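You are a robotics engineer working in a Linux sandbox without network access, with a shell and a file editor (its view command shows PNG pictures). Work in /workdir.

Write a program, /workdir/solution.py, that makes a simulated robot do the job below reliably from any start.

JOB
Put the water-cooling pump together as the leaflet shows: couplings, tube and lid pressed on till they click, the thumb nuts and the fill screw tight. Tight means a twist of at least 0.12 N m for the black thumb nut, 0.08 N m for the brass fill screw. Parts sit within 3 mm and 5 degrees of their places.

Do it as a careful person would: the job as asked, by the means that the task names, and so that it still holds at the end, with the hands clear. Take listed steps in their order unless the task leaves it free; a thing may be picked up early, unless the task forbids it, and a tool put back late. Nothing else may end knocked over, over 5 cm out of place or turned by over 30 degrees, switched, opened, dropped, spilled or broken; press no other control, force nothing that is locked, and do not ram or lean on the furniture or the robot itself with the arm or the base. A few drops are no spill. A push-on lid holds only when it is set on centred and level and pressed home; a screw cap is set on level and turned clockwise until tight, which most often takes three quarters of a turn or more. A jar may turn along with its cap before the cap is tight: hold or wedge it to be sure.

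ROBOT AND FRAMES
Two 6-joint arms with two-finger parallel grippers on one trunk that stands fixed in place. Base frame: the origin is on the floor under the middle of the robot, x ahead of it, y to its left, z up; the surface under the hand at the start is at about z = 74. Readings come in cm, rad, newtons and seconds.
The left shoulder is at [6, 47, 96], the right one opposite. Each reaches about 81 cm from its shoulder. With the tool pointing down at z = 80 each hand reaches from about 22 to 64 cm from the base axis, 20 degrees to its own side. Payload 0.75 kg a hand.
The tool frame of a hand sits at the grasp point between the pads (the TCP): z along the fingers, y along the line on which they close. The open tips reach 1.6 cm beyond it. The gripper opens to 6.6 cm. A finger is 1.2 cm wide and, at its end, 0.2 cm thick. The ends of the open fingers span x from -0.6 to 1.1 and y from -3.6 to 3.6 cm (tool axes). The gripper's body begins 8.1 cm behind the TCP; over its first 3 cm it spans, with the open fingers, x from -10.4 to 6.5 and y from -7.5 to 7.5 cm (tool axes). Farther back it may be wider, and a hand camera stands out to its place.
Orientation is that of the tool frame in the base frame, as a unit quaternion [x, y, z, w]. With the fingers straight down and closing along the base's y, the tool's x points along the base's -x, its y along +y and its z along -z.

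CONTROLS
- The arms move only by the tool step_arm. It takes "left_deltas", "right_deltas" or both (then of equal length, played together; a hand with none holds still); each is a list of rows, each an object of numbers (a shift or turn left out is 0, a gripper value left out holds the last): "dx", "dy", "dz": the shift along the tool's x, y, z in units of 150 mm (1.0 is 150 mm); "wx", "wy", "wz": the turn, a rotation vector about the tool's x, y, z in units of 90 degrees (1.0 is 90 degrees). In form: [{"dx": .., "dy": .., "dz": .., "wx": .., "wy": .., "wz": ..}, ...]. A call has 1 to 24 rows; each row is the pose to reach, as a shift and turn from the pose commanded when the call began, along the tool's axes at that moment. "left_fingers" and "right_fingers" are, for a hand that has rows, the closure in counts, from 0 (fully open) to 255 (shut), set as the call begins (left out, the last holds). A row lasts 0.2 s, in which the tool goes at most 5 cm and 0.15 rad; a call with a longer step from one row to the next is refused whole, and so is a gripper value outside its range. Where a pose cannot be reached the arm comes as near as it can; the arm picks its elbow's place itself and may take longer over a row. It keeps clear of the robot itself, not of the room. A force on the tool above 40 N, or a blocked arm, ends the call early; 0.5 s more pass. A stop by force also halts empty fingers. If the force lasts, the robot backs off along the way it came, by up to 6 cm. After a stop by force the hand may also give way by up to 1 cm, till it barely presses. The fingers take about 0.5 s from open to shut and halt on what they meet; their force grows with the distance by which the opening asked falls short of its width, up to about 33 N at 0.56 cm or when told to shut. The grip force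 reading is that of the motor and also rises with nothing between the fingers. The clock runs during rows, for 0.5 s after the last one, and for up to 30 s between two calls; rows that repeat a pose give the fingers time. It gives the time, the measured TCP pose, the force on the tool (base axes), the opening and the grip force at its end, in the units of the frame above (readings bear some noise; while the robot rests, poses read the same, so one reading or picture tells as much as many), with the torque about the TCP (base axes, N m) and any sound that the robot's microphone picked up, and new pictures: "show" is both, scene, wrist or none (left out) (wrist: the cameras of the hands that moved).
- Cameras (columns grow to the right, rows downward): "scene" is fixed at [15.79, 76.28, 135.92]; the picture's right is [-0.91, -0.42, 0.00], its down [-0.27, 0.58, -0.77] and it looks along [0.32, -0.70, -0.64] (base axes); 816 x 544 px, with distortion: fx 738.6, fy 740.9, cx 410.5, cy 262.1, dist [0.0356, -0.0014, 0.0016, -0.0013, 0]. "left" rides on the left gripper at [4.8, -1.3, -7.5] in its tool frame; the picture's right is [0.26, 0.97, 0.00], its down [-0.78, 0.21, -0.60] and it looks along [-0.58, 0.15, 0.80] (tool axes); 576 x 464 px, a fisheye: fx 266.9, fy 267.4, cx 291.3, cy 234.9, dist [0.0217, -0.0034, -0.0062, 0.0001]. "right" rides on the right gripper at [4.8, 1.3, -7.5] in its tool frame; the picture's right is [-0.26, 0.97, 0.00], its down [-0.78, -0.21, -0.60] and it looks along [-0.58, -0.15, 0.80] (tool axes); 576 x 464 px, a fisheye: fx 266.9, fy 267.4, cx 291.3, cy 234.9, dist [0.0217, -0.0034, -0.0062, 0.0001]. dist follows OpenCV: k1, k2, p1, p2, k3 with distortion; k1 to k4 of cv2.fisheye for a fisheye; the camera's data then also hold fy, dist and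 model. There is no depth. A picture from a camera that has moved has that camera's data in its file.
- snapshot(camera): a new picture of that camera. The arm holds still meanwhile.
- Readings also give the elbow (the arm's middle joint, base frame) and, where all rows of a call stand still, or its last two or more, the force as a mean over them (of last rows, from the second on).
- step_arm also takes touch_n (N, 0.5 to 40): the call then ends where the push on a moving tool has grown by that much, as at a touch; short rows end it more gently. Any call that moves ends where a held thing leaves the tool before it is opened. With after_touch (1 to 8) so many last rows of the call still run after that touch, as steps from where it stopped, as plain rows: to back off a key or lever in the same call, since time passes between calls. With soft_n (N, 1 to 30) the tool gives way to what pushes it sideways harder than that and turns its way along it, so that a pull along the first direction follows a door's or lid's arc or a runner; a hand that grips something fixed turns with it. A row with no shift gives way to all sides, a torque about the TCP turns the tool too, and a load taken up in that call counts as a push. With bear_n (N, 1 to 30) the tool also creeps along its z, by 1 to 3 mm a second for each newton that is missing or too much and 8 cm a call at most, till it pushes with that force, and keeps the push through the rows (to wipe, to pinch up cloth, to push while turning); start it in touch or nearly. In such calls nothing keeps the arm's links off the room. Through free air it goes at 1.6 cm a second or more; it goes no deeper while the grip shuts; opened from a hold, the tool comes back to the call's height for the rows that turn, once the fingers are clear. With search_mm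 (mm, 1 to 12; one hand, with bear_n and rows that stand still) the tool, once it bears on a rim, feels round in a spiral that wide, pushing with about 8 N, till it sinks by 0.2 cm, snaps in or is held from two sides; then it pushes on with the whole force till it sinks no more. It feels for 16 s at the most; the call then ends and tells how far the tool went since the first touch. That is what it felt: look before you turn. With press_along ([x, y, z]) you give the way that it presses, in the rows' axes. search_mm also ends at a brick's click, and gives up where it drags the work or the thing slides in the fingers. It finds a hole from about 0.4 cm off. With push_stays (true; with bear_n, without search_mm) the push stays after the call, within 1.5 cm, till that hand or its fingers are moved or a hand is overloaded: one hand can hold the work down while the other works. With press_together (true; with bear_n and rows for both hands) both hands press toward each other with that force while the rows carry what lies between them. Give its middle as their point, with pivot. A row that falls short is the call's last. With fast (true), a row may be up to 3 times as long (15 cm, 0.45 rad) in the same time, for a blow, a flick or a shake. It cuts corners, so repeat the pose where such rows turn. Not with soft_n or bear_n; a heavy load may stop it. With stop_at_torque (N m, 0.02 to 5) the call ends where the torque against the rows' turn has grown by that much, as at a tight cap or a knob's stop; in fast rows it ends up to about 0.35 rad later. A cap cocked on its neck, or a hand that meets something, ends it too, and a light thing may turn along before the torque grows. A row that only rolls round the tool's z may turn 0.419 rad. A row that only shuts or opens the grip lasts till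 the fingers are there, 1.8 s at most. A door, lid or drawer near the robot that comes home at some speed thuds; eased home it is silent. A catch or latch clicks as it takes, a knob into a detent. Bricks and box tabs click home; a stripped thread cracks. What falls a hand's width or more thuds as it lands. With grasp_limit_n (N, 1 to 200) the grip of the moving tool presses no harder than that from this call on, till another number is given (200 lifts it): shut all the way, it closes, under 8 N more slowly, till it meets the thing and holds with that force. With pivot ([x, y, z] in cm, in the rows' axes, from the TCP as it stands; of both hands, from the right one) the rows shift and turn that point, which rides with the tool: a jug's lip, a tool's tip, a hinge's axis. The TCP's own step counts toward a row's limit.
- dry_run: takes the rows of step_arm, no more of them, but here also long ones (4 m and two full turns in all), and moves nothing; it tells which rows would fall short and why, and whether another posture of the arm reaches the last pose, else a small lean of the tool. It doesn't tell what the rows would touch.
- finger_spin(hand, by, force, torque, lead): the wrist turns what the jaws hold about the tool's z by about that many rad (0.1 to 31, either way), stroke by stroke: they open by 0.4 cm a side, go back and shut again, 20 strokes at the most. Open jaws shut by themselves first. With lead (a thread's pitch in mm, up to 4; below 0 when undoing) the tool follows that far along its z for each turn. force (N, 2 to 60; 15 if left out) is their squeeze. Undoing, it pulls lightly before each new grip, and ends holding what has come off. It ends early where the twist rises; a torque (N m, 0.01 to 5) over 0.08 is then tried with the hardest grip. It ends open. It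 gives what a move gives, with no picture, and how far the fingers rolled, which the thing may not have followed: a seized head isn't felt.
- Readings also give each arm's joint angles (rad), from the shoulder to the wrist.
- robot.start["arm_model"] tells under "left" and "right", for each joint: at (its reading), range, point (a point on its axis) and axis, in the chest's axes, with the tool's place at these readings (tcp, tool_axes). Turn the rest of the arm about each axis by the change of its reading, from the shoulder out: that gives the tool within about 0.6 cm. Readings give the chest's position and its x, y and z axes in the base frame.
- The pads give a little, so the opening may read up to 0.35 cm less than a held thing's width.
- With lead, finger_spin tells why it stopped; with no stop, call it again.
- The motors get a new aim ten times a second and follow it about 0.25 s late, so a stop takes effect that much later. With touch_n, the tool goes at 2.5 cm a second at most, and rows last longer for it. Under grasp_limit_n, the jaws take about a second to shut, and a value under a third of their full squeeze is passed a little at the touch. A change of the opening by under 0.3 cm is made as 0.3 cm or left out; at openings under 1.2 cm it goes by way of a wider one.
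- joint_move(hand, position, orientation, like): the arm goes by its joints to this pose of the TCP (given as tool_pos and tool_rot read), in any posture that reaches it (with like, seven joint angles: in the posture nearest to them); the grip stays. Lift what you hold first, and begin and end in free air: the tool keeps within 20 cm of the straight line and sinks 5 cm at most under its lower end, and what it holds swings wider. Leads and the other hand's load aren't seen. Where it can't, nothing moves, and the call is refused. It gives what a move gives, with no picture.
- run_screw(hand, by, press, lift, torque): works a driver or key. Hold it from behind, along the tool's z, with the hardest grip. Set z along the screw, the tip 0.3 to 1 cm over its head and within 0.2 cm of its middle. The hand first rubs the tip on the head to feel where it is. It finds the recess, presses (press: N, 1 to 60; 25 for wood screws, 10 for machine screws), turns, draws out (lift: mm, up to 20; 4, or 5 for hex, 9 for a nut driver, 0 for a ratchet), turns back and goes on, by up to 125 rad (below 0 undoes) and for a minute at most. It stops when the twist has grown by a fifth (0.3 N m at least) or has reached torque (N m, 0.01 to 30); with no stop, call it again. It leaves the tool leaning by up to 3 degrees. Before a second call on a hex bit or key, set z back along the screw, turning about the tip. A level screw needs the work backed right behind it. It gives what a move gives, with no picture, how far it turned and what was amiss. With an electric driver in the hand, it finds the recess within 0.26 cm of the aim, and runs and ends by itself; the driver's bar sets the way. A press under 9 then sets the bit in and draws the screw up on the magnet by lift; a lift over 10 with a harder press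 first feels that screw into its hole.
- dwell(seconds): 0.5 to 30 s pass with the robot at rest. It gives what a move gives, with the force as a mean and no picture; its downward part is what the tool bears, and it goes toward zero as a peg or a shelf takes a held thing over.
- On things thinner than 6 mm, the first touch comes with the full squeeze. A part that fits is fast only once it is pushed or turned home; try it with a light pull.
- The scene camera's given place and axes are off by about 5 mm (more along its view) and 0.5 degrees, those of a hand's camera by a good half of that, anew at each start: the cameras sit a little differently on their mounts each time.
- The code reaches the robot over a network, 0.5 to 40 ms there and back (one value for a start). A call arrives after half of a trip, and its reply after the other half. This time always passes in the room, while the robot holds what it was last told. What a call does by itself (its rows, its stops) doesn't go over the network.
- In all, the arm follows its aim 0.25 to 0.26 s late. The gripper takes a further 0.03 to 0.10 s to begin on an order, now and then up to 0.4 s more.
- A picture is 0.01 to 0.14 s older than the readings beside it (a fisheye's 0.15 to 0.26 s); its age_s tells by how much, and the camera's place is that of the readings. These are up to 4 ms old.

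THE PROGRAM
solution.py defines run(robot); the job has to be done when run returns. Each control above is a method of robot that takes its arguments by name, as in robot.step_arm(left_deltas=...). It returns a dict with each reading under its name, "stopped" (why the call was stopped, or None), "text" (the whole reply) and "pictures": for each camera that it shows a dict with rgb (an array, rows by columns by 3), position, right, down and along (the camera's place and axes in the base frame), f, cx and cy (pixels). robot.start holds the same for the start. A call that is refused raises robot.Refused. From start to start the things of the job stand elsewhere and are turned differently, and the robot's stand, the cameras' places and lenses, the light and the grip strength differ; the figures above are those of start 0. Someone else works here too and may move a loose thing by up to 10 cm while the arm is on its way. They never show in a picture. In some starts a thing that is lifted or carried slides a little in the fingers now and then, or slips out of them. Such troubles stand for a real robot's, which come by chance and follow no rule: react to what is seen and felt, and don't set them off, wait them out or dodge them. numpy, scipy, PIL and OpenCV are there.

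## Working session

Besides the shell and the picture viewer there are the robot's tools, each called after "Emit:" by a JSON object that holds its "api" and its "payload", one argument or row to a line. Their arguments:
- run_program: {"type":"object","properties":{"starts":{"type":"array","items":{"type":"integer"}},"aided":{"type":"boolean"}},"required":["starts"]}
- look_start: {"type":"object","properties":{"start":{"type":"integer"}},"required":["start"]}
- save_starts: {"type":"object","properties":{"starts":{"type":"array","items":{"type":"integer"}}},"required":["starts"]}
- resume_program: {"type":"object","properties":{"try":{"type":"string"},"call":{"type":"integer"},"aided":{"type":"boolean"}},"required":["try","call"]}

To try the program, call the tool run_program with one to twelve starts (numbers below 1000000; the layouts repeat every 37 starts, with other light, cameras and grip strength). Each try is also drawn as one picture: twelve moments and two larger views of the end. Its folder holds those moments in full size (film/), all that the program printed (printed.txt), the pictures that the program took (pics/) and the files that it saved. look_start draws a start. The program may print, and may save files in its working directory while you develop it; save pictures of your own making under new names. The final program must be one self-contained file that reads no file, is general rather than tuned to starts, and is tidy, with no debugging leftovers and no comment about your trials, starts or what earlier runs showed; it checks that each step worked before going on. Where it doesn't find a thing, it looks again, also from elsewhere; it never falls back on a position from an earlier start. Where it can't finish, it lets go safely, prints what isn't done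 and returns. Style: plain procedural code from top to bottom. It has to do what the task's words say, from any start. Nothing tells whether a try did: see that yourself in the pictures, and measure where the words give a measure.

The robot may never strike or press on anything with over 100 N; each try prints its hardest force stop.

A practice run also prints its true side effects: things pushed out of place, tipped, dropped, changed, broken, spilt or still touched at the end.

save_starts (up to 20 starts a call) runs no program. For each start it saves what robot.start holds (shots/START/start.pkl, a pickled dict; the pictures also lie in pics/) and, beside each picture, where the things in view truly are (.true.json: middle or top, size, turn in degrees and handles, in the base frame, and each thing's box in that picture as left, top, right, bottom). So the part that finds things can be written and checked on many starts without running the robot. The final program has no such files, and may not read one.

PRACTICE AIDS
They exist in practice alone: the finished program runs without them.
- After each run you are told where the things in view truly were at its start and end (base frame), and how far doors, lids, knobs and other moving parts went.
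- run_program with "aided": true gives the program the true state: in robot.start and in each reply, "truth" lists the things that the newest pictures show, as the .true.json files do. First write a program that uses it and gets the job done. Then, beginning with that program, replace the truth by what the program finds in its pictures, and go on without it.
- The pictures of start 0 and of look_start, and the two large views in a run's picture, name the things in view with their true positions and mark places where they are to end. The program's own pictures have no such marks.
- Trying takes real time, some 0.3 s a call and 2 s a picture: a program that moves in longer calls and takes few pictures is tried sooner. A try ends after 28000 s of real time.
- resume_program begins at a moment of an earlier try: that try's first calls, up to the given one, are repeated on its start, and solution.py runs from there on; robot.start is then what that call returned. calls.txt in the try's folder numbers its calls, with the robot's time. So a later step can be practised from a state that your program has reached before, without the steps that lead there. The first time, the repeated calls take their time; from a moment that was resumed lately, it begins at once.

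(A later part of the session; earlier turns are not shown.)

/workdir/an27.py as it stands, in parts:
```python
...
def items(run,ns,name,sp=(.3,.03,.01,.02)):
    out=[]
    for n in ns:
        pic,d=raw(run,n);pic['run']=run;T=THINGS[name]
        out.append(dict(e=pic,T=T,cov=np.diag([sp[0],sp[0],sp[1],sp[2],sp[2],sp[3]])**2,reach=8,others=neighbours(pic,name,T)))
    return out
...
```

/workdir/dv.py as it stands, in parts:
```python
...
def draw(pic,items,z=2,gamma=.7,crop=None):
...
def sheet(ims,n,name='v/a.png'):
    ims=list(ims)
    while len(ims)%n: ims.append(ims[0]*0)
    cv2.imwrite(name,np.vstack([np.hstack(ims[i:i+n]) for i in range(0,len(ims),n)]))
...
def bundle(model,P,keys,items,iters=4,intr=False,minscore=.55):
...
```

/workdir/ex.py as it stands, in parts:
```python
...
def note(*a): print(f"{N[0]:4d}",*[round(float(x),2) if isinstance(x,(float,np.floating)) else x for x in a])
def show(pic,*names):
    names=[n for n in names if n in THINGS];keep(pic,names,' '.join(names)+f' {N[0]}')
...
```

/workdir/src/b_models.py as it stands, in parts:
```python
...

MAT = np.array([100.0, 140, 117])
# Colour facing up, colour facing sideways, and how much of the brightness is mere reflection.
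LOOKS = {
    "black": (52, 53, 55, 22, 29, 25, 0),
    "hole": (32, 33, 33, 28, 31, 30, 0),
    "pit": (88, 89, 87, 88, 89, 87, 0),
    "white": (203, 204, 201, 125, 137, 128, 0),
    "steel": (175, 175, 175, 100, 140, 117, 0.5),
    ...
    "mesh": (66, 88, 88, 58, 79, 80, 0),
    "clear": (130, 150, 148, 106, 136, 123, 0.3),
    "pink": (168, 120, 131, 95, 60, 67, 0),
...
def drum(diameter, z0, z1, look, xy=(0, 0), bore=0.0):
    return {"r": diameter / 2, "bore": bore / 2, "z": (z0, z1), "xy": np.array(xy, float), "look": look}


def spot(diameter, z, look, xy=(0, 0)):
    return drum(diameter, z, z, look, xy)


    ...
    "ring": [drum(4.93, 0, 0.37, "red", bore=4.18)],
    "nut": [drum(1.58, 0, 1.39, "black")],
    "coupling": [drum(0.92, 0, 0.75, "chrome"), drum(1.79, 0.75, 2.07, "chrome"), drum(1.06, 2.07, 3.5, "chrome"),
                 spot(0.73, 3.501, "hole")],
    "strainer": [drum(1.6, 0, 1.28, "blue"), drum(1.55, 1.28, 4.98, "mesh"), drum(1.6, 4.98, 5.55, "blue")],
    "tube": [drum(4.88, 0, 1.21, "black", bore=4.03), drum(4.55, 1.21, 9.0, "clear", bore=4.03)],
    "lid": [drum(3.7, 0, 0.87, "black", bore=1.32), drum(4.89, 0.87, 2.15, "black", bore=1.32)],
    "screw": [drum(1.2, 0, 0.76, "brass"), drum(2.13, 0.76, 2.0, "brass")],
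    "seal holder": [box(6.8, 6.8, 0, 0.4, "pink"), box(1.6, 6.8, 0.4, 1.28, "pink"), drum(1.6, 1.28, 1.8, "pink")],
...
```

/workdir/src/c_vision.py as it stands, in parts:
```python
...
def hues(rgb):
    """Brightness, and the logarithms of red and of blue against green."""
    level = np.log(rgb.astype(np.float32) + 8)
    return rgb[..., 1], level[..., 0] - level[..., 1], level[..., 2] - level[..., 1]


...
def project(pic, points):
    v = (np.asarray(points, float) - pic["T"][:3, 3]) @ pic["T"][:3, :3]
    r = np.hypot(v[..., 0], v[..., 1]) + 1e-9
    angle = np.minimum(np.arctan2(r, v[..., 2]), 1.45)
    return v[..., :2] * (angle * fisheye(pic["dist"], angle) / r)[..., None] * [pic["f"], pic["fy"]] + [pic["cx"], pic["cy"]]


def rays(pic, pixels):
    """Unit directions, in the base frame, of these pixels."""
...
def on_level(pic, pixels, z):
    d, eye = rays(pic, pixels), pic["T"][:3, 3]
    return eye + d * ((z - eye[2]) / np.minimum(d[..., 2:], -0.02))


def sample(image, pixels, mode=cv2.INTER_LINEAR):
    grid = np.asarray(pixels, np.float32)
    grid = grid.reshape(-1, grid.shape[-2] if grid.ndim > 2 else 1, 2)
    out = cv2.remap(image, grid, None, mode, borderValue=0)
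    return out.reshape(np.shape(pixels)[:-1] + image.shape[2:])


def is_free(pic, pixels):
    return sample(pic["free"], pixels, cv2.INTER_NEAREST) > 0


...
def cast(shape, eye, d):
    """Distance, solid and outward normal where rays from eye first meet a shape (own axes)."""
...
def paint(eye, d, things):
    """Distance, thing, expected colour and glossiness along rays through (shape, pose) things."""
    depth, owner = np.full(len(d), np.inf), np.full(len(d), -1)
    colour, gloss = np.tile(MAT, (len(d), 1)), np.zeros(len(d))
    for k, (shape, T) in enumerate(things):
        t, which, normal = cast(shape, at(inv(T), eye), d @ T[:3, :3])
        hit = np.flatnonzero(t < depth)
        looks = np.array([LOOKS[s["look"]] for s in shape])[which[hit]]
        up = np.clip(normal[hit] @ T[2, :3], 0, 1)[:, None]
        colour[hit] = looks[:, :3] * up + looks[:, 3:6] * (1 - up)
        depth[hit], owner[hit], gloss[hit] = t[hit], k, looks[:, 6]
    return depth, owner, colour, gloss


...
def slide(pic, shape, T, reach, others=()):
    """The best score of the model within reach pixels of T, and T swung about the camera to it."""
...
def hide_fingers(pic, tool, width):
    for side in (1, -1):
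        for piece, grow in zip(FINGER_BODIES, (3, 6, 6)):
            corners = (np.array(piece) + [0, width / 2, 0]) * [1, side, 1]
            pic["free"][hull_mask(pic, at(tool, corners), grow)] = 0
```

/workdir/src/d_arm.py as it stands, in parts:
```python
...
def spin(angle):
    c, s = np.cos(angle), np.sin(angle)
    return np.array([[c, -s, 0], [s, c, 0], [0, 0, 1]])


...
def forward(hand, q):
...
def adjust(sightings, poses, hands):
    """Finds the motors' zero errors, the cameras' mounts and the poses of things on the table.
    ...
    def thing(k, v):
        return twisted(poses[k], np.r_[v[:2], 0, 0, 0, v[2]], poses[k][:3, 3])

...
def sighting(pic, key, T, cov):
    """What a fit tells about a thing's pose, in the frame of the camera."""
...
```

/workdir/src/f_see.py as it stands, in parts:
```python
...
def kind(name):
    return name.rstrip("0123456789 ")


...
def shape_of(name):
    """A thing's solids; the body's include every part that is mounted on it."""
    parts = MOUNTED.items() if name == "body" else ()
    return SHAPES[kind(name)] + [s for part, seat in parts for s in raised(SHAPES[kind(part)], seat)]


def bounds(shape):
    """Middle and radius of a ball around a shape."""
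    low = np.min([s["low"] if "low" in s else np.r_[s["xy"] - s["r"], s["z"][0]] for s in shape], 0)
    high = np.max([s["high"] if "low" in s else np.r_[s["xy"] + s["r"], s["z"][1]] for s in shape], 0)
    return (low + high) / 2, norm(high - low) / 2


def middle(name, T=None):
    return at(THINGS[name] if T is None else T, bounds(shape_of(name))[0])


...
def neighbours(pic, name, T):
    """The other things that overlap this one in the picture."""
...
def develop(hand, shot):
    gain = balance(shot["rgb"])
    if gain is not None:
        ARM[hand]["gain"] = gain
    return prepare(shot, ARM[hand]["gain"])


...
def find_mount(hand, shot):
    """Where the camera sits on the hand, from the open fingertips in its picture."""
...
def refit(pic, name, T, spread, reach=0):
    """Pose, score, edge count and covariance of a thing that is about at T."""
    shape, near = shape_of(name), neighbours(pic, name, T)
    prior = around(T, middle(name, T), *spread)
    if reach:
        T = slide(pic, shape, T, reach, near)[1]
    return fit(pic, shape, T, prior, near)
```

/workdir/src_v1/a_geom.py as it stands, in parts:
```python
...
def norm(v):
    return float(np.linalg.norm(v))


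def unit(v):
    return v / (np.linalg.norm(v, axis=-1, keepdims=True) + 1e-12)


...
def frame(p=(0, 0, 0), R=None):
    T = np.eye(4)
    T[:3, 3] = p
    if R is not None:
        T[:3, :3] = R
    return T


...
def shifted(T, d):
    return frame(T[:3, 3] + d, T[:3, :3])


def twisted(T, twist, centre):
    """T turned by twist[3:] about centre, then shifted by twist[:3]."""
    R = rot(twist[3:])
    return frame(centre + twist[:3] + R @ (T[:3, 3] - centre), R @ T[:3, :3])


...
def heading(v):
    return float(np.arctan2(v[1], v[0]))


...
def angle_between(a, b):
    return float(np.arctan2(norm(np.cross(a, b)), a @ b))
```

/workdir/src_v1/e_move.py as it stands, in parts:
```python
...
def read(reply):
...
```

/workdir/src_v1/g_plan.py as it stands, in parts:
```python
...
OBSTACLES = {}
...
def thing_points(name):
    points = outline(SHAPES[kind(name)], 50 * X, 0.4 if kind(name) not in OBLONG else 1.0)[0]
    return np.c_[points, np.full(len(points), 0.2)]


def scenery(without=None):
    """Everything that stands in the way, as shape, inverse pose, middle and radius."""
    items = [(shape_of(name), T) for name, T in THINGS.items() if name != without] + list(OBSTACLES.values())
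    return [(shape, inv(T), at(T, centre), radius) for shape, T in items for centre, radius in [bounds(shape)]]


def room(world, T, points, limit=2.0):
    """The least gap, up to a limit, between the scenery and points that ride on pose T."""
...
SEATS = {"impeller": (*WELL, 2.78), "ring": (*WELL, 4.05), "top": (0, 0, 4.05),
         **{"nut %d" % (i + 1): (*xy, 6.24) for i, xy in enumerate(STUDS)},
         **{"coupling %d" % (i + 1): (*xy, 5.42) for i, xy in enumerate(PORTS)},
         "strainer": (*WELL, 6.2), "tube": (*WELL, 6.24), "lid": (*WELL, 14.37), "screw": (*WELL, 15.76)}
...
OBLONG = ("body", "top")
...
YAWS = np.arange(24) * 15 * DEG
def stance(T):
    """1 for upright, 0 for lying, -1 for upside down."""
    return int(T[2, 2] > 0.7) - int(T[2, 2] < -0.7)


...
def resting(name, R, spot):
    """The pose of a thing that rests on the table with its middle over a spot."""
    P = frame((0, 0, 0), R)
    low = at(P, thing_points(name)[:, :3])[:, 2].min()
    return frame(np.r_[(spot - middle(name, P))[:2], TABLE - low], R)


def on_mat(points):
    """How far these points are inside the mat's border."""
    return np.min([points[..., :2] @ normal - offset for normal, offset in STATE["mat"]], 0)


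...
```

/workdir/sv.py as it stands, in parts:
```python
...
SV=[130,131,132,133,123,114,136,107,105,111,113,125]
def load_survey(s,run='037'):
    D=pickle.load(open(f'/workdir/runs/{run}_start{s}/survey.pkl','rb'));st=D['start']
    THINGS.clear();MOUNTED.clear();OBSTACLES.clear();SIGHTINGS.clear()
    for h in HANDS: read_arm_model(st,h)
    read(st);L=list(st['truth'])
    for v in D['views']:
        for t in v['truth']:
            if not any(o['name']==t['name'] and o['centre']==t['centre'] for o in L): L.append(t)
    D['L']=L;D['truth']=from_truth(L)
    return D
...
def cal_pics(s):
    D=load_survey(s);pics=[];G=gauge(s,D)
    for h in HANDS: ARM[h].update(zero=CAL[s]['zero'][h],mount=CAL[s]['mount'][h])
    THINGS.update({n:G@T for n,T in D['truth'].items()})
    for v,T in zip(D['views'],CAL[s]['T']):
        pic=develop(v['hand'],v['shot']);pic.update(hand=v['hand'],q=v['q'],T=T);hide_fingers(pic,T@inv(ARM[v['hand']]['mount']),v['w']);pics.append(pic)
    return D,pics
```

```bash
cd /workdir; cat > src/g2_find.py <<'E'

# ---------------------------------------------------------------- finding things

# The colour that marks a thing, the heights on its axis where that shows, its least and greatest area (cm2).
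MARKS = {
    "body": ("black", (2.8,), 35, 170), "top": ("white", (1.8,), 30, 130),
    "fitting holder": ("pink", (0.4,), 30, 110), "seal holder": ("pink", (0.7,), 15, 75),
    "lid": ("black", (1.3,), 7, 34), "impeller": ("yellow", (1.9,), 2, 16), "screw": ("yellow", (1.2,), 1, 8),
    "strainer": ("blue", (0.6, 2.8, 5.3), 0.5, 12), "ring": ("red", (0.2,), 1.5, 14), "nut": ("black", (0.7,), 1, 5.5),
    "tube": ("black", (0.6,), 2, 26), "coupling": ("grey", (1.6,), 0.3, 8),
}
LANDMARKS = ("body", "top", "fitting holder", "seal holder", "lid", "impeller")
# Poses of the left hand that show the table (x, y, z, yaw, pitch); the right hand's are their mirror images.
SURVEY = [(28, 16, 89, -30, -15), (30, 24, 100, 0, 5), (32, 32, 90, 60, -10), (38, 40, 91, -20, 10),
          (38, 34, 89, -120, -15), (46, 34, 93, -90, 0), (50, 26, 89, -50, -15), (44, 10, 89, -150, -15),
          (40, 10, 92, 0, 15), (49, 10, 89, 60, -15)]
LEAFLET = [box(0.3, 42, 0, 30.6, "white")]
CELLS = np.stack(np.meshgrid(np.arange(10, 90, 0.5), np.arange(-60, 60, 0.5), TABLE), -1)[:, :, 0]


def colour_mask(pic, colour):
    light, red, blue = hues(pic["rgb"])
    neutral = (np.abs(red) < 0.2) & (np.abs(blue) < 0.12)
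    mask = {"green": (np.abs(red + 0.32) < 0.1) & (np.abs(blue + 0.17) < 0.08) & (light > 75),
            "black": (pic["rgb"].max(2) < 80) & (red < 0.25) & (np.abs(blue) < 0.4),
            "white": neutral & (light > 140), "grey": neutral & (light > 85),
            "pink": (red > 0.15) & (blue > -0.12), "red": (red > 0.6) & (blue > -0.25),
            "yellow": blue < -0.4, "blue": (blue > 0.22) & (red < -0.25)}[colour]
    return mask.astype(np.uint8) & pic["free"]


def blobs(pic, colour, walled_in):
    """The pixel lists of the patches of a colour that no known thing accounts for."""
    mask = cv2.morphologyEx(colour_mask(pic, colour), cv2.MORPH_CLOSE, np.ones((3, 3), np.uint8))
    rows, cols = np.nonzero(mask)
    d, eye = rays(pic, np.c_[cols, rows]), pic["T"][:3, 3]
    for name, T in THINGS.items():
        ray = middle(name) - eye
        near = np.flatnonzero(d @ unit(ray) > np.cos(np.arcsin(min(1, bounds(shape_of(name))[1] / norm(ray)))))
        alike = [s for s in shape_of(name) if colour in ("black", "white", "grey") or s["look"] != "pink"]
        hit = near[cast(alike, at(inv(T), eye), d[near] @ T[:3, :3])[0] < np.inf]
        if name != "body" or colour in ("black", "white", "grey"):
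            mask[rows[hit], cols[hit]] = 0
    count, labels, stats, _ = cv2.connectedComponentsWithStats(mask)
    green = colour_mask(pic, "green")
    for i in np.flatnonzero(stats[1:, cv2.CC_STAT_AREA] > 15) + 1:
        patch = (labels == i).astype(np.uint8)
        rim = (cv2.dilate(patch, np.ones((15, 15), np.uint8)) - patch) & pic["free"]
        if walled_in or (rim & green).sum() > 0.2 * rim.sum():
            yield np.argwhere(patch)[:, ::-1]


def orientations(name, stances, axis):
    turns = [spin(axis + yaw) for yaw in YAWS]
    upright = turns if kind(name) in OBLONG or "holder" in name else [np.eye(3)]
    lying = [] if name == "ring" else [R @ rot(90 * DEG * X) for R in turns]
    return [R for s in stances for R in {1: upright, 0: lying, -1: [R @ rot(np.pi * X) for R in upright]}[s]]


def guesses(pic, name, stances, spread, walled_in=False):
    """Score, pose and covariance of each patch of a picture that could be this thing."""
    colour, heights, least, most = MARKS[kind(name)]
    if name == "body" and "top" in MOUNTED:
        colour, heights, least, most = "white", (5.8,), 20, 170
    eye, found = pic["T"][:3, 3], []
    for pixels in blobs(pic, colour, walled_in):
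        points = on_level(pic, pixels, TABLE + heights[0])
        centre, scatter = points.mean(0), np.cov(points[:, :2].T)
        reach = norm(centre - eye)
        if not (least < len(pixels) * (reach / pic["f"]) ** 2 < most and reach < 46 and 12 < centre[0] < 78):
            continue
        tries = []
        for R, height in itertools.product(orientations(name, stances, heading(np.linalg.eigh(scatter)[1][:, 1])), heights):
            P = resting(name, R, centre)
            mark = at(P, height * Z)
            P = shifted(P, on_level(pic, project(pic, centre), mark[2]) - mark)
            tries.append(slide(pic, shape_of(name), P, max(3, 0.5 * np.sqrt(scatter.trace()) * pic["f"] / reach)))
        for _, P in sorted(tries, key=lambda t: -t[0])[:3]:
            P, score, count, cov = refit(pic, name, resting(name, P[:3, :3], middle(name, P)), spread)
            if score > 0.5 and count > 14:
                found.append((score * count / (count + 5), P, cov))
    return sorted(found, key=lambda f: -f[0])


def shows(pic, name, T):
    """Whether most of a thing at T would be in the picture, and near enough."""
    points = at(T, thing_points(name)[::3, :3])
    return norm(middle(name, T) - pic["T"][:3, 3]) < 44 and is_free(pic, project(pic, points)).mean() > 0.6


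def examine(pics, name, T):
    """How well all pictures bear out a thing at T, and the pose that they agree on."""
    views = [pic for pic in pics if shows(pic, name, T)]
    for reach in (4, 0):
        fits = [refit(pic, name, T, (0.25, 0.08, 0.005, 0.1), reach) for pic in views]
        fits = [f for f in fits if f[2] > 10]
        if not fits:
            return 0.0, T
        weights = np.array([f[2] * f[1] ** 4 + 1e-9 for f in fits])
        twist = weights @ np.array([gap(T, f[0]) for f in fits]) / weights.sum()
        T = twisted(T, twist * [1, 1, 0, 0, 0, 1], T[:3, 3])
    counts = np.sqrt([f[2] for f in fits])
    return (counts @ [f[1] for f in fits] + 0.45 * 3) / (counts.sum() + 3), T


def identify(pics, name, stances, walled_in=False):
    """Enters the thing where the pictures show it best. False if they show none that isn't known yet."""
    found = [g for pic in pics for g in guesses(pic, name, stances, (0.5, 0.08, 0.005, 0.15), walled_in)]
    world, tried, best = scenery(), [], (0.0, None)
    for _, P, _ in sorted(found, key=lambda f: -f[0]):
        P = resting(name, P[:3, :3], middle(name, P))
        if len(tried) < 12 and not any(norm(gap(T, P) * [1, 1, 1, 2, 2, 2]) < 0.8 for T in tried):
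            tried.append(P)
            score, P = examine(pics, name, P)
            note("seen", name, score, middle(name, P), P[:3, 2])
            if room(world, P, thing_points(name)) > -0.7 and score > best[0]:
                best = (score, P)
    if best[0] > (0.5 if kind(name) in ("tube", "coupling") else 0.68):
        THINGS[name] = best[1]
    return name in THINGS


def calibrate(pics):
    """Finds the large things, and from them the errors of both arms."""
    sightings, poses = [], {}
    for name in LANDMARKS:
        found = [(pic, *g) for pic in pics for g in guesses(pic, name, (1,), (2, 1, 0.06, 0.1))[:1] if g[0] > 0.65]
        groups = [[f for f in found if norm(gap(g[2], f[2]) * [1, 1, 0, 0, 0, 4]) < 5] for g in found]
        group = max(groups, key=lambda g: sum(f[1] ** 4 for f in g), default=[])
        note("landmark", name, len(found), len(group), [round(f[1], 2) for f in group])
        if group:
            P = max(group, key=lambda f: f[1])[2]
            poses[name] = frame(np.r_[P[:2, 3], TABLE], spin(heading(P[:3, 0])))
            sightings += [sighting(pic, name, T, cov) for pic, _, T, cov in group]
    for reach in (12, 5, None):
        THINGS.update(adjust(sightings, poses, HANDS))
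        poses, sightings = dict(THINGS), []
        for pic in pics:
            arm = ARM[pic["hand"]]
            pic["T"] = forward(pic["hand"], pic["q"] + arm["zero"]) @ arm["mount"]
            for name in (name for name in poses if reach and shows(pic, name, poses[name])):
                T, score, count, cov = refit(pic, name, poses[name], (2, 1, 0.06, 0.08), reach)
                if score > 0.7 and count > 25:
                    sightings.append(sighting(pic, name, T, cov))


def table_map(pics, colour):
    """For each cell of the table, the share of the pictures that show it in this colour."""
    hits, views = np.zeros(CELLS.shape[:2]), np.full(CELLS.shape[:2], 0.01)
    for pic in pics:
        pixels = project(pic, CELLS)
        seen = is_free(pic, pixels) & (np.linalg.norm(CELLS - pic["T"][:3, 3], axis=2) < 60)
        hits += seen * sample(colour_mask(pic, colour), pixels, cv2.INTER_NEAREST)
        views += seen
    return (hits / views).astype(np.float32)


def cell(image, points):
    return sample(image, (points[..., :2] - CELLS[0, 0, :2]) / 0.5)


def map_table(pics):
    """Finds the border of the mat, and the leaflet that leans behind the work."""
    green, white = table_map(pics, "green"), table_map(pics, "white")
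    _, labels, stats, _ = cv2.connectedComponentsWithStats(cv2.erode((green > 0.4).astype(np.uint8), np.ones((3, 3))))
    mat = np.argwhere(labels == 1 + stats[1:, cv2.CC_STAT_AREA].argmax())[:, ::-1]
    inside = cv2.fillConvexPoly(np.zeros(green.shape, np.uint8), cv2.convexHull(mat.astype(np.int32)), 1)
    STATE["mat"] = 0.5 * cv2.distanceTransform(inside, cv2.DIST_L2, 5)
    feet, best = CELLS[40:-40, 70:150].reshape(-1, 3), (0.25, None)
    for yaw in np.arange(-30, 31, 1.5) * DEG:
        line = feet[:, None] + np.outer(np.arange(-20.5, 21), way(yaw + 90 * DEG))
        score = (cell(green, line - 0.8 * way(yaw)) * cell(white, line + 0.8 * way(yaw))).mean(1)
        best = max(best, (score.max(), frame(feet[score.argmax()], spin(yaw) @ nod(30 * DEG))), key=lambda b: b[0])
    note("leaflet", best[0], best[1] is not None and best[1][:3, 3])
    if best[1] is not None:
        OBSTACLES["leaflet"] = (LEAFLET, best[1])


def hide_leaflet(pic):
    for shape, T in OBSTACLES.values():
        corners = np.array(list(itertools.product((0,), (-21, 21), (0, 10, 20, 30.6))))
        dense = at(T, np.stack(np.meshgrid(0, np.linspace(-21, 21, 30), np.linspace(0, 30.6, 22)), -1).reshape(-1, 3))
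        rows, cols = np.indices(pic["free"].shape)[:, ::4, ::4]
        d = rays(pic, np.stack([cols, rows], -1).reshape(-1, 2) + 1.5)
        hit = (cast(shape, at(inv(T), pic["T"][:3, 3]), d @ T[:3, :3])[0] < np.inf).reshape(rows.shape)
        pic["free"][hit[np.arange(390) // 4][:, np.arange(576) // 4]] = 0


def inventory(pics):
    """Enters every thing that is neither known nor mounted. Returns the names of those not seen."""
    if "ring" not in THINGS and "ring" not in MOUNTED and "seal holder" in THINGS:
        score, P = examine(pics, "ring", shifted(THINGS["seal holder"], 1.33 * Z))
        if score > 0.68:
            THINGS["ring"] = P
    names = [name for part in MARKS for name in ("body", "fitting holder", "seal holder", *SEATS) if kind(name) == part]
    for usual in (True, False):
        for name in names:
            if name not in THINGS and name not in MOUNTED and (usual or name in SEATS):
                lies = kind(name) in ("tube", "coupling")
                identify(pics, name, (int(not lies),) if usual else (1, 0, -1), not usual)
    return [name for name in names if name not in THINGS and name not in MOUNTED]
E
mv src/g2_find.py src/h_afind.py
python3 - <<'E'
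p='/workdir/src/g_plan.py';s=open(p).read()
s=s.replace('''    return np.min([points[..., :2] @ normal - offset for normal, offset in STATE["mat"]], 0)''','''    return cell(STATE["mat"], points)''')
open(p,'w').write(s)
E
cat >> sv.py <<'E'
def fresh_pics(s,run='037'):
    D=load_survey(s,run);pics=[]
    for h in HANDS: sc,M=find_mount(h,D['start']['pictures'][h]);ARM[h]['mount']=ARM[h]['seen mount']=M
    for v in D['views']:
        h=v['hand'];pic=develop(h,v['shot']);T=forward(h,v['q']);pic.update(hand=h,q=v['q'],T=T@ARM[h]['mount']);hide_fingers(pic,T,v['w']);pics.append(pic)
    return D,pics
def compare(D):
    K=[n for n in LANDMARKS if n in THINGS];A=np.array([D['truth'][n][:2,3] for n in K]);B=np.array([THINGS[n][:2,3] for n in K])
    a,b=A-A.mean(0),B-B.mean(0);th=np.arctan2((a[:,0]*b[:,1]-a[:,1]*b[:,0]).sum(),(a*b).sum());R=spin(th)
    G=frame(np.r_[B.mean(0),0]-R@np.r_[A.mean(0),0],R);out=[];worst=0
    for n,T in D['truth'].items():
        T=G@T;C=[m for m in THINGS if kind(m)==kind(n)]
        if not C: out.append(n+' MISSING');continue
        m=min(C,key=lambda m:norm(middle(m)-middle(n,T)));d=norm(middle(m)-middle(n,T));ax=0 if kind(n) in OBLONG else 2;an=angle_between(T[:3,ax],THINGS[m][:3,ax])/DEG
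        if d>.5 or an>8: out.append(f'{n} {d:.1f}cm {an:.0f}deg')
        else: worst=max(worst,d)
    lf=[t for t in D['L'] if t['name']=='leaflet']
    if lf and 'leaflet' in OBSTACLES:
        y=(lf[0]['yaw']+90)*DEG;T=G@frame(np.r_[lf[0]['centre'][:2],74]-9.65*way(y),spin(y)@nod(30*DEG));out.append('leaflet '+str(gap(T,OBSTACLES['leaflet'][1])[[0,1,5]]))
    return round(worst,2),out
E
cat > an36.py <<'E'
from sv import *
verbose=len(sys.argv)>1
if not verbose: dv.note=lambda *a:None
for s in eval(sys.argv[1]) if verbose else SV:
    D,pics=fresh_pics(s);t0=time.time();dv.calibrate(pics);t1=time.time();map_table(pics)
    for p in pics: hide_leaflet(p)
    t2=time.time();miss=inventory(pics);print(s,miss,compare(D),np.round([t1-t0,t2-t1,time.time()-t2]),flush=True)
E
python3 an36.py [133]
```

```text
   0 landmark body 7 7 [0.84, 0.92, 0.92, 0.85, 0.75, 0.9, 0.91]
   0 landmark top 8 8 [0.92, 0.83, 0.93, 0.9, 0.92, 0.92, 0.86, 0.92]
   0 landmark fitting holder 7 7 [0.93, 0.91, 0.97, 0.93, 0.93, 0.92, 0.93]
   0 landmark seal holder 8 4 [0.86, 0.86, 0.84, 0.83]
   0 landmark lid 9 9 [0.9, 0.85, 0.85, 0.67, 0.91, 0.89, 0.85, 0.92, 0.82]
   0 landmark impeller 6 6 [0.88, 0.91, 0.9, 0.89, 0.94, 0.92]
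   0 leaflet 0.96 [65.5 -6.  74. ]
   0 seen screw 0.85 [ 24.65 -28.06  75.  ] [0. 0. 1.]
   0 seen strainer 0.9 [ 46.6  -34.97  76.78] [-0. -0.  1.]
   0 seen nut 1 0.91 [ 32.87 -10.89  74.7 ] [-0. -0.  1.]
   0 seen nut 1 0.9 [ 45.09 -27.74  74.7 ] [0. 0. 1.]
   0 seen nut 1 0.89 [ 30.26 -33.88  74.7 ] [-0.  0.  1.]
   0 seen nut 1 0.85 [ 25.83 -12.2   74.7 ] [ 0. -0.  1.]
   0 seen nut 1 0.5 [28.96  7.54 74.7 ] [-0. -0.  1.]
   0 seen nut 2 0.9 [ 45.09 -27.74  74.7 ] [0. 0. 1.]
   0 seen nut 2 0.89 [ 30.26 -33.88  74.7 ] [-0.  0.  1.]
   0 seen nut 2 0.85 [ 25.83 -12.2   74.7 ] [ 0. -0.  1.]
   0 seen nut 2 0.5 [28.96  7.54 74.7 ] [-0. -0.  1.]
   0 seen nut 3 0.89 [ 30.26 -33.88  74.7 ] [-0.  0.  1.]
   0 seen nut 3 0.85 [ 25.83 -12.2   74.7 ] [ 0. -0.  1.]
   0 seen nut 3 0.5 [28.96  7.54 74.7 ] [-0. -0.  1.]
   0 seen nut 4 0.85 [ 25.83 -12.2   74.7 ] [ 0. -0.  1.]
   0 seen nut 4 0.5 [28.96  7.54 74.7 ] [-0. -0.  1.]
   0 seen tube 0.52 [ 56.48 -38.2   76.44] [-0.71 -0.7  -0.  ]
   0 seen tube 0.45 [ 62.13 -32.59  76.44] [ 0.7   0.72 -0.  ]
   0 seen tube 0.32 [56.68 43.7  76.49] [-0.01  1.    0.01]
   0 seen coupling 1 0.0 [67.62 13.8  74.89] [-0.27  0.96  0.  ]
   0 seen coupling 1 0.67 [29.74  6.86 74.89] [-0.81  0.58 -0.  ]
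   0 seen coupling 1 0.32 [ 43.29 -22.97  74.89] [ 0. -1.  0.]
   0 seen coupling 1 0.64 [ 42.74 -22.98  74.89] [-0.86 -0.5   0.  ]
   0 seen coupling 1 0.37 [ 43.31 -22.95  74.89] [-0.04  1.    0.  ]
   0 seen coupling 1 0.58 [40.08  0.95 74.89] [-0.95  0.32 -0.  ]
   0 seen coupling 1 0.58 [53.54 -0.59 74.89] [0.36 0.93 0.  ]
   0 seen coupling 1 0.41 [45.93 16.9  74.9 ] [ 0.16 -0.99  0.  ]
   0 seen coupling 1 0.49 [ 42.71 -22.93  74.89] [ 0.78  0.63 -0.  ]
   0 seen coupling 1 0.45 [46.22 -1.88 74.89] [-0.34 -0.94 -0.  ]
   0 seen coupling 1 0.41 [44.97 17.3  74.89] [-0.98  0.2   0.  ]
   0 seen coupling 1 0.58 [52.81 -1.81 74.89] [-0.69 -0.72  0.  ]
   0 seen coupling 2 0.0 [67.62 13.8  74.89] [-0.27  0.96  0.  ]
   0 seen coupling 2 0.32 [ 43.29 -22.97  74.89] [ 0. -1.  0.]
   0 seen coupling 2 0.64 [ 42.74 -22.98  74.89] [-0.86 -0.5   0.  ]
   0 seen coupling 2 0.37 [ 43.31 -22.95  74.89] [-0.04  1.    0.  ]
   0 seen coupling 2 0.58 [40.08  0.95 74.89] [-0.95  0.32 -0.  ]
   0 seen coupling 2 0.58 [53.54 -0.59 74.89] [0.36 0.93 0.  ]
   0 seen coupling 2 0.41 [45.93 16.9  74.9 ] [ 0.16 -0.99  0.  ]
   0 seen coupling 2 0.49 [ 42.71 -22.93  74.89] [ 0.78  0.63 -0.  ]
   0 seen coupling 2 0.45 [46.22 -1.88 74.89] [-0.34 -0.94 -0.  ]
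   0 seen coupling 2 0.68 [29.8   7.   74.89] [-0.78  0.63  0.  ]
   0 seen coupling 2 0.41 [44.97 17.3  74.89] [-0.98  0.2   0.  ]
   0 seen coupling 2 0.74 [29.71  6.84 74.89] [-0.81  0.58  0.  ]
133 [] (0.21, ['coupling 2 32.5cm 67deg', 'leaflet [0.42 0.08 0.  ]']) [29.  1. 32.]
```

```bash
cd /workdir; cat > an37.py <<'E'
from sv import *
ims=[]
for s in (133,105,125,131,113):
    D,pics=cal_pics(s);T=THINGS['tube']
    V=sorted([p for p in pics if shows(p,'tube',T)],key=lambda p:norm(middle('tube')-p['T'][:3,3]))[:3]
    for p in V:
        T2,sc,k,_=refit(p,'tube',T,(.3,.05,.005,.03),3);c=project(p,middle('tube'))
        im=cv2.getRectSubPix(cv2.resize(p['rgb'][...,::-1],None,fx=2,fy=2,interpolation=cv2.INTER_CUBIC),(280,280),tuple(map(float,c*2)))
        cv2.putText(im,f'{s} {sc:.2f}',(3,14),0,.5,(0,255,255),1);ims.append(im)
    ims.append(draw(p,[(shape_of('tube'),T2)],z=2,gamma=1,crop=140))
sheet(ims,5)
E
python3 an37.py
```

```text
(no output)
```

View /workdir/v/a.png

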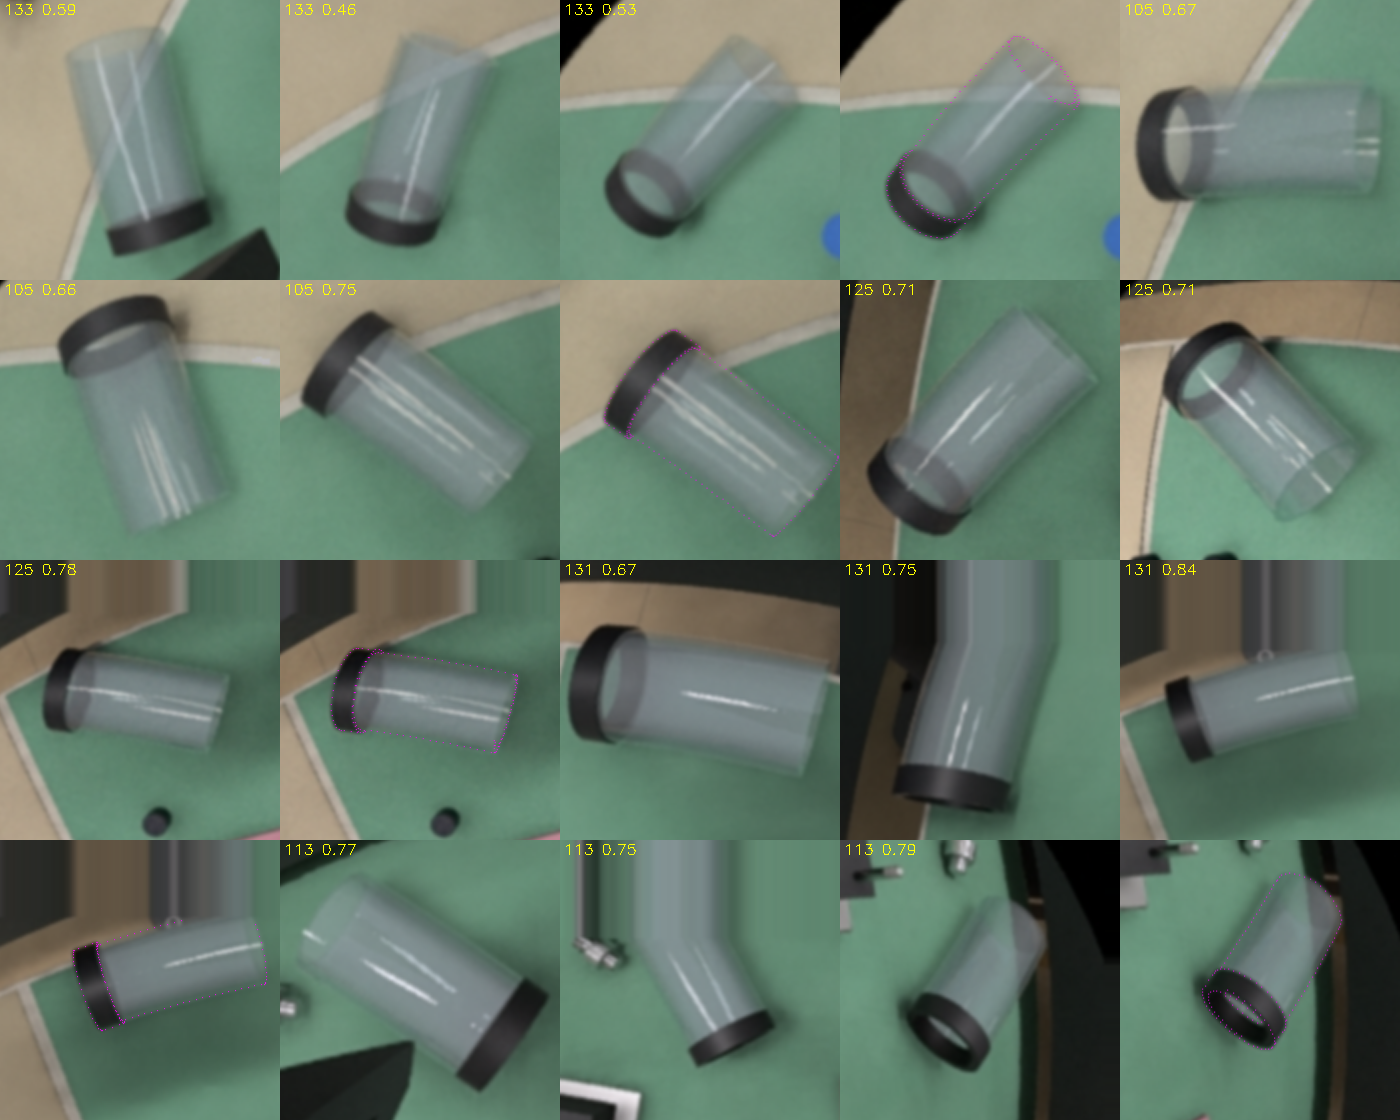

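```bash
cd /workdir; python3 - <<'E'
p='src/c_vision.py';s=open(p).read()
s=s.replace('''    colour, gloss = np.tile(MAT, (len(d), 1)), np.zeros(len(d))
''','''    colour, gloss = np.tile(MAT, (len(d), 1)), np.zeros(len(d))
    if "mat" in STATE and len(d):
        colour[on_mat(eye + d * ((TABLE - eye[2]) / np.minimum(d[:, 2:], -0.02))) <= 0] = BESIDE_MAT
''')
open(p,'w').write(s)
p='src/b_models.py';s=open(p).read()
s=s.replace('MAT = np.array([100.0, 140, 117])','MAT, BESIDE_MAT = np.array([[100.0, 140, 117], [169, 157, 134]])')
s=s.replace('"clear": (130, 150, 148, 106, 136, 123, 0.3)','"clear": (126, 148, 146, 110, 138, 128, 0.3)')
open(p,'w').write(s)
p='src/h_afind.py';s=open(p).read()
s=s.replace('''STATE["mat"] = 0.5 * cv2.distanceTransform(inside, cv2.DIST_L2, 5)''','''STATE["mat"] = 0.5 * cv2.distanceTransform(cv2.dilate(inside, np.ones((3, 3))), cv2.DIST_L2, 5)''')
open(p,'w').write(s)
p='sv.py';s=open(p).read()
s=s.replace("THINGS.clear();MOUNTED.clear();","THINGS.clear();STATE.pop('mat',0);MOUNTED.clear();")
open(p,'w').write(s)
E
cat > an38.py <<'E'
from sv import *
dv.note=lambda *a:None
MODELS={
'tube':(lambda p:[drum(p['cd'],0,p['ch'],'black',bore=p['b']),drum(p['wd'],p['ch'],p['h'],'clear',bore=p['b'])],dict(cd=4.88,ch=1.21,b=4.03,wd=4.55,h=9.0)),
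'lid':(lambda p:[drum(p['pd'],0,p['ph'],'black',bore=p['b']),drum(p['d'],p['ph'],p['h'],'black',bore=p['b'])],dict(pd=3.7,ph=.87,d=4.89,h=2.15,b=1.32)),
'nut':(lambda p:[drum(p['d'],0,p['h'],'black')],dict(d=1.58,h=1.39)),
'screw':(lambda p:[drum(p['pd'],0,p['ph'],'brass'),drum(p['d'],p['ph'],p['h'],'brass')],dict(pd=1.2,ph=.76,d=2.13,h=2.0)),
'strainer':(lambda p:[drum(p['d'],0,p['a'],'blue'),drum(p['m'],p['a'],p['b'],'mesh'),drum(p['d'],p['b'],p['h'],'blue')],dict(d=1.6,a=1.28,m=1.55,b=4.98,h=5.55)),
'coupling':(lambda p:[drum(p['pd'],0,p['a'],'chrome'),drum(p['d'],p['a'],p['b'],'chrome'),drum(p['bd'],p['b'],3.5,'chrome'),spot(.73,3.501,'hole')],dict(pd=.92,a=.75,d=1.79,b=2.07,bd=1.06)),
}
IT={k:[] for k in MODELS}
for s in SV:
    D,pics=cal_pics(s);map_table(pics)
    for n,T in THINGS.items():
        if kind(n) not in MODELS: continue
        for p in pics:
            if shows(p,n,T) and norm(middle(n)-p['T'][:3,3])<29 and cell(STATE['mat'],middle(n)[None])[0]>5:
                IT[kind(n)].append(dict(e=p,T=T,cov=np.diag([.3,.3,.05,.004,.004,.004 if stance(T) else .05])**2,others=neighbours(p,n,T),reach=4))
STATE.pop('mat')
dv.pic_of=lambda e:e
for k,(m,P) in MODELS.items():
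    for i in IT[k]: i['e']['run']=0
    print(k,len(IT[k]));bundle(m,dict(P),list(P),IT[k][:50],minscore=.5)
E
python3 an38.py
```

```text
tube 17
{'cd': 4.862, 'ch': 1.226, 'b': 4.163, 'wd': 4.55, 'h': 9.03} [0.73 0.51 0.65 0.  ] 17
{'cd': 4.853, 'ch': 1.232, 'b': 4.432, 'wd': 4.578, 'h': 9.035} [0.78 0.6  0.35 0.  ] 17
{'cd': 4.854, 'ch': 1.233, 'b': 4.503, 'wd': 4.606, 'h': 9.031} [0.78 0.57 0.34 0.  ] 17
lid 29
{'pd': 3.7, 'ph': 0.7, 'd': 4.921, 'h': 2.025, 'b': 1.293} [0.91 0.79 0.31 0.  ] 29
{'pd': 3.7, 'ph': 0.698, 'd': 4.923, 'h': 2.01, 'b': 1.292} [0.91 0.79 0.21 0.  ] 29
{'pd': 3.7, 'ph': 0.705, 'd': 4.923, 'h': 2.012, 'b': 1.293} [0.91 0.79 0.21 0.  ] 29
nut 123
{'d': 1.54, 'h': 1.38} [0.94 0.83 0.42 0.  ] 50
{'d': 1.538, 'h': 1.368} [0.95 0.86 0.26 0.  ] 50
{'d': 1.539, 'h': 1.363} [0.95 0.85 0.25 0.  ] 50
screw 20
{'pd': 1.084, 'ph': 0.815, 'd': 2.114, 'h': 1.987} [0.96 0.8  0.39 0.  ] 20
{'pd': 0.985, 'ph': 0.874, 'd': 2.111, 'h': 2.033} [0.97 0.83 0.25 0.  ] 20
{'pd': 0.964, 'ph': 0.876, 'd': 2.11, 'h': 2.038} [0.97 0.83 0.25 0.  ] 20
strainer 38
{'d': 1.598, 'a': 1.236, 'm': 1.557, 'b': 5.018, 'h': 5.488} [0.91 0.75 0.38 0.  ] 38
{'d': 1.597, 'a': 1.245, 'm': 1.56, 'b': 5.027, 'h': 5.487} [0.92 0.77 0.27 0.  ] 38
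{'d': 1.597, 'a': 1.247, 'm': 1.56, 'b': 5.025, 'h': 5.488} [0.92 0.77 0.27 0.  ] 38
coupling 49
{'pd': 0.885, 'a': 0.787, 'd': 1.746, 'b': 2.038, 'bd': 0.992} [0.63 0.43 0.84 0.  ] 49
{'pd': 0.821, 'a': 0.797, 'd': 1.67, 'b': 2.032, 'bd': 0.886} [0.68 0.49 0.4  0.  ] 48
{'pd': 0.818, 'a': 0.798, 'd': 1.654, 'b': 2.036, 'bd': 0.869} [0.69 0.51 0.4  0.  ] 49
```

```bash
cd /workdir; python3 - <<'E'
p='src/b_models.py';s=open(p).read()
s=s.replace('''[drum(4.88, 0, 1.21, "black", bore=4.03), drum(4.55, 1.21, 9.0, "clear", bore=4.03)]''','''[drum(4.86, 0, 1.23, "black", bore=4.03), drum(4.6, 1.23, 9.02, "clear", bore=4.3)]''')
s=s.replace('''[drum(3.7, 0, 0.87, "black", bore=1.32), drum(4.89, 0.87, 2.15, "black", bore=1.32)]''','''[drum(3.7, 0, 0.82, "black", bore=1.31), drum(4.9, 0.82, 2.08, "black", bore=1.31)]''')
s=s.replace('drum(1.58, 0, 1.39, "black")','drum(1.56, 0, 1.39, "black")').replace('drum(1.2, 0, 0.76, "brass"), drum(2.13, 0.76, 2.0, "brass")','drum(1.15, 0, 0.8, "brass"), drum(2.12, 0.8, 2.0, "brass")')
s=s.replace('drum(1.6, 0, 1.28, "blue"), drum(1.55, 1.28, 4.98, "mesh"), drum(1.6, 4.98, 5.55, "blue")','drum(1.6, 0, 1.26, "blue"), drum(1.55, 1.26, 5.0, "mesh"), drum(1.6, 5.0, 5.52, "blue")')
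open(p,'w').write(s)
p='src/h_afind.py';s=open(p).read()
a=s.index('def blobs');b=s.index('def guesses')
s=s[:a]+'''def covered(pic, things):
    """The pixels in which these (shape, pose) things show."""
    rows, cols = np.indices(pic["free"].shape)[:, ::2, ::2]
    d, eye = rays(pic, np.stack([cols, rows], -1).reshape(-1, 2) + 0.5), pic["T"][:3, 3]
    hit = np.zeros(len(d), np.uint8)
    for shape, T in things:
        centre, radius = bounds(shape)
        ray = at(T, centre) - eye
        near = np.flatnonzero(d @ ray > np.sqrt(ray @ ray - radius ** 2) if norm(ray) > radius else hit == 0)
        hit[near[cast(shape, at(inv(T), eye), d[near] @ T[:3, :3])[0] < np.inf]] = 1
    return cv2.resize(cv2.dilate(hit.reshape(rows.shape), np.ones((3, 3))), pic["free"].shape[::-1]) > 0


def blobs(pic, colour, anywhere):
    """The pixel lists of the patches of a colour that no known thing accounts for."""
    mask = cv2.morphologyEx(colour_mask(pic, colour), cv2.MORPH_CLOSE, np.ones((3, 3)))
    known = [([s for s in shape_of(name) if s["look"] in SHOWS_AS[colour]], T) for name, T in THINGS.items()]
    mask[covered(pic, [thing for thing in known if thing[0]] + list(OBSTACLES.values()))] = 0
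    _, labels, stats, _ = cv2.connectedComponentsWithStats(mask)
    green = colour_mask(pic, "green")
    for i in np.flatnonzero(stats[1:, cv2.CC_STAT_AREA] > 15) + 1:
        patch = (labels == i).astype(np.uint8)
        rim = (cv2.dilate(patch, np.ones((15, 15))) - patch) & pic["free"]
        if anywhere or (rim & green).sum() > 0.2 * rim.sum():
            yield np.argwhere(patch)[:, ::-1]


def orientations(name, stances, axis):
    """The ways in which a thing may rest whose patch is longest along this heading."""
    turns = [spin(axis + yaw) for yaw in YAWS]
    upright = {"body": [turns[i] for i in (0, 1, 11, 12, 13, 23)], "top": turns[::12], "fitting holder": turns[::12],
               "seal holder": turns[:12]}.get(name, turns[:1])
    lying = [] if name == "ring" else [R @ rot(90 * DEG * X) for R in turns]
    return [R for s in stances for R in {1: upright, 0: lying, -1: [R @ rot(np.pi * X) for R in upright]}[s]]


'''+s[b:]
s=s.replace('walled_in','anywhere')
s=s.replace('''LANDMARKS = (''','''SHOWS_AS = {"black": set(LOOKS), "grey": set(LOOKS), "white": set(LOOKS) - {"black"}, "pink": {"pink"}, "red": {"red"},
            "yellow": {"orange", "brown", "brass"}, "blue": {"blue", "mesh"}}
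LANDMARKS = (''')
a=s.index('def identify');b=s.index('def calibrate')
s=s[:a]+'''def identify(pics, names, stances, anywhere):
    """Enters things of one kind where the pictures show them best."""
    name, tried = names[0], []
    found = [g for pic in pics for g in guesses(pic, name, stances, (0.5, 0.08, 0.005, 0.15), anywhere)]
    for _, P, _ in sorted(found, key=lambda f: -f[0]):
        P = resting(name, P[:3, :3], middle(name, P))
        if len(tried) < 8 + 4 * len(names) and all(norm(gap(t[0], P) * [1, 1, 1, 2, 2, 2]) > 0.8 for t in tried):
            tried.append((P, *examine(pics, name, P)))
    for _, score, P in sorted(tried, key=lambda t: -t[1]):
        note("seen", name, score, middle(name, P), P[:3, 2])
        if names and score > CONVINCING[kind(name)] and room(scenery(), P, np.r_[middle(name, frame()), 0][None]) > 0.5:
            THINGS[names.pop(0)] = P


'''+s[b:]
s=s.replace('''LEAFLET = ''','''CONVINCING = {**dict.fromkeys(MARKS, 0.68), "tube": 0.52, "coupling": 0.5}
LEAFLET = ''')
a=s.index('def hide_leaflet');b=s.index('def inventory')
s=s[:a]+s[b:]
a=s.index('    names = [name for part in MARKS')
s=s[:a]+'''    for anywhere, part in itertools.product((False, True), MARKS):
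        names, stances = [name for name in missing() if kind(name) == part], (int(part not in ("tube", "coupling")),)
        if names:
            identify(pics, names, (1, 0, -1) if anywhere and names[0] in SEATS else stances, anywhere)


def missing():
    return [name for name in ("body", "fitting holder", "seal holder", *SEATS) if name not in {**THINGS, **MOUNTED}]
'''
s=s.replace('''mounted. Returns the names of those not seen."""''','''mounted."""''')
open(p,'w').write(s)
p='an36.py';s=open(p).read()
s=s.replace("    for p in pics: hide_leaflet(p)\n","").replace("miss=inventory(pics);print(s,miss,","inventory(pics);print(s,missing(),")
open(p,'w').write(s)
E
python3 an36.py
```

```text
130 [] (0.25, ['leaflet [ 0.19  0.36 -0.03]']) [11.  1. 17.]
131 [] (0.17, ['leaflet [ 0.58  0.28 -0.01]']) [10.  1. 13.]
132 ['nut 4'] (0.27, ['nut 3 7.8cm 0deg', 'leaflet [ 0.45 -1.05 -0.01]']) [11.  1. 14.]
133 [] (0.18, ['leaflet [0.41 0.08 0.  ]']) [12.  1. 14.]
123 [] (0.21, ['coupling 2 0.1cm 91deg', 'leaflet [ 0.63  1.16 -0.01]']) [12.  2. 18.]
114 [] (0.18, ['leaflet [ 0.64  0.56 -0.  ]']) [14.  2. 15.]
136 [] (0.25, []) [13.  1. 19.]
107 [] (0.4, ['leaflet [ 0.85 -2.03 -0.  ]']) [13.  2. 19.]
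105 [] (0.25, ['leaflet [ 0.68 -1.68 -0.  ]']) [13.  2. 23.]
111 [] (0.17, ['leaflet [ 0.26 -1.92 -0.01]']) [14.  2. 15.]
113 [] (0.2, ['leaflet [ 0.57  1.29 -0.  ]']) [14.  2. 23.]
125 [] (0.18, ['leaflet [0.13 1.   0.  ]']) [13.  2. 15.]
```

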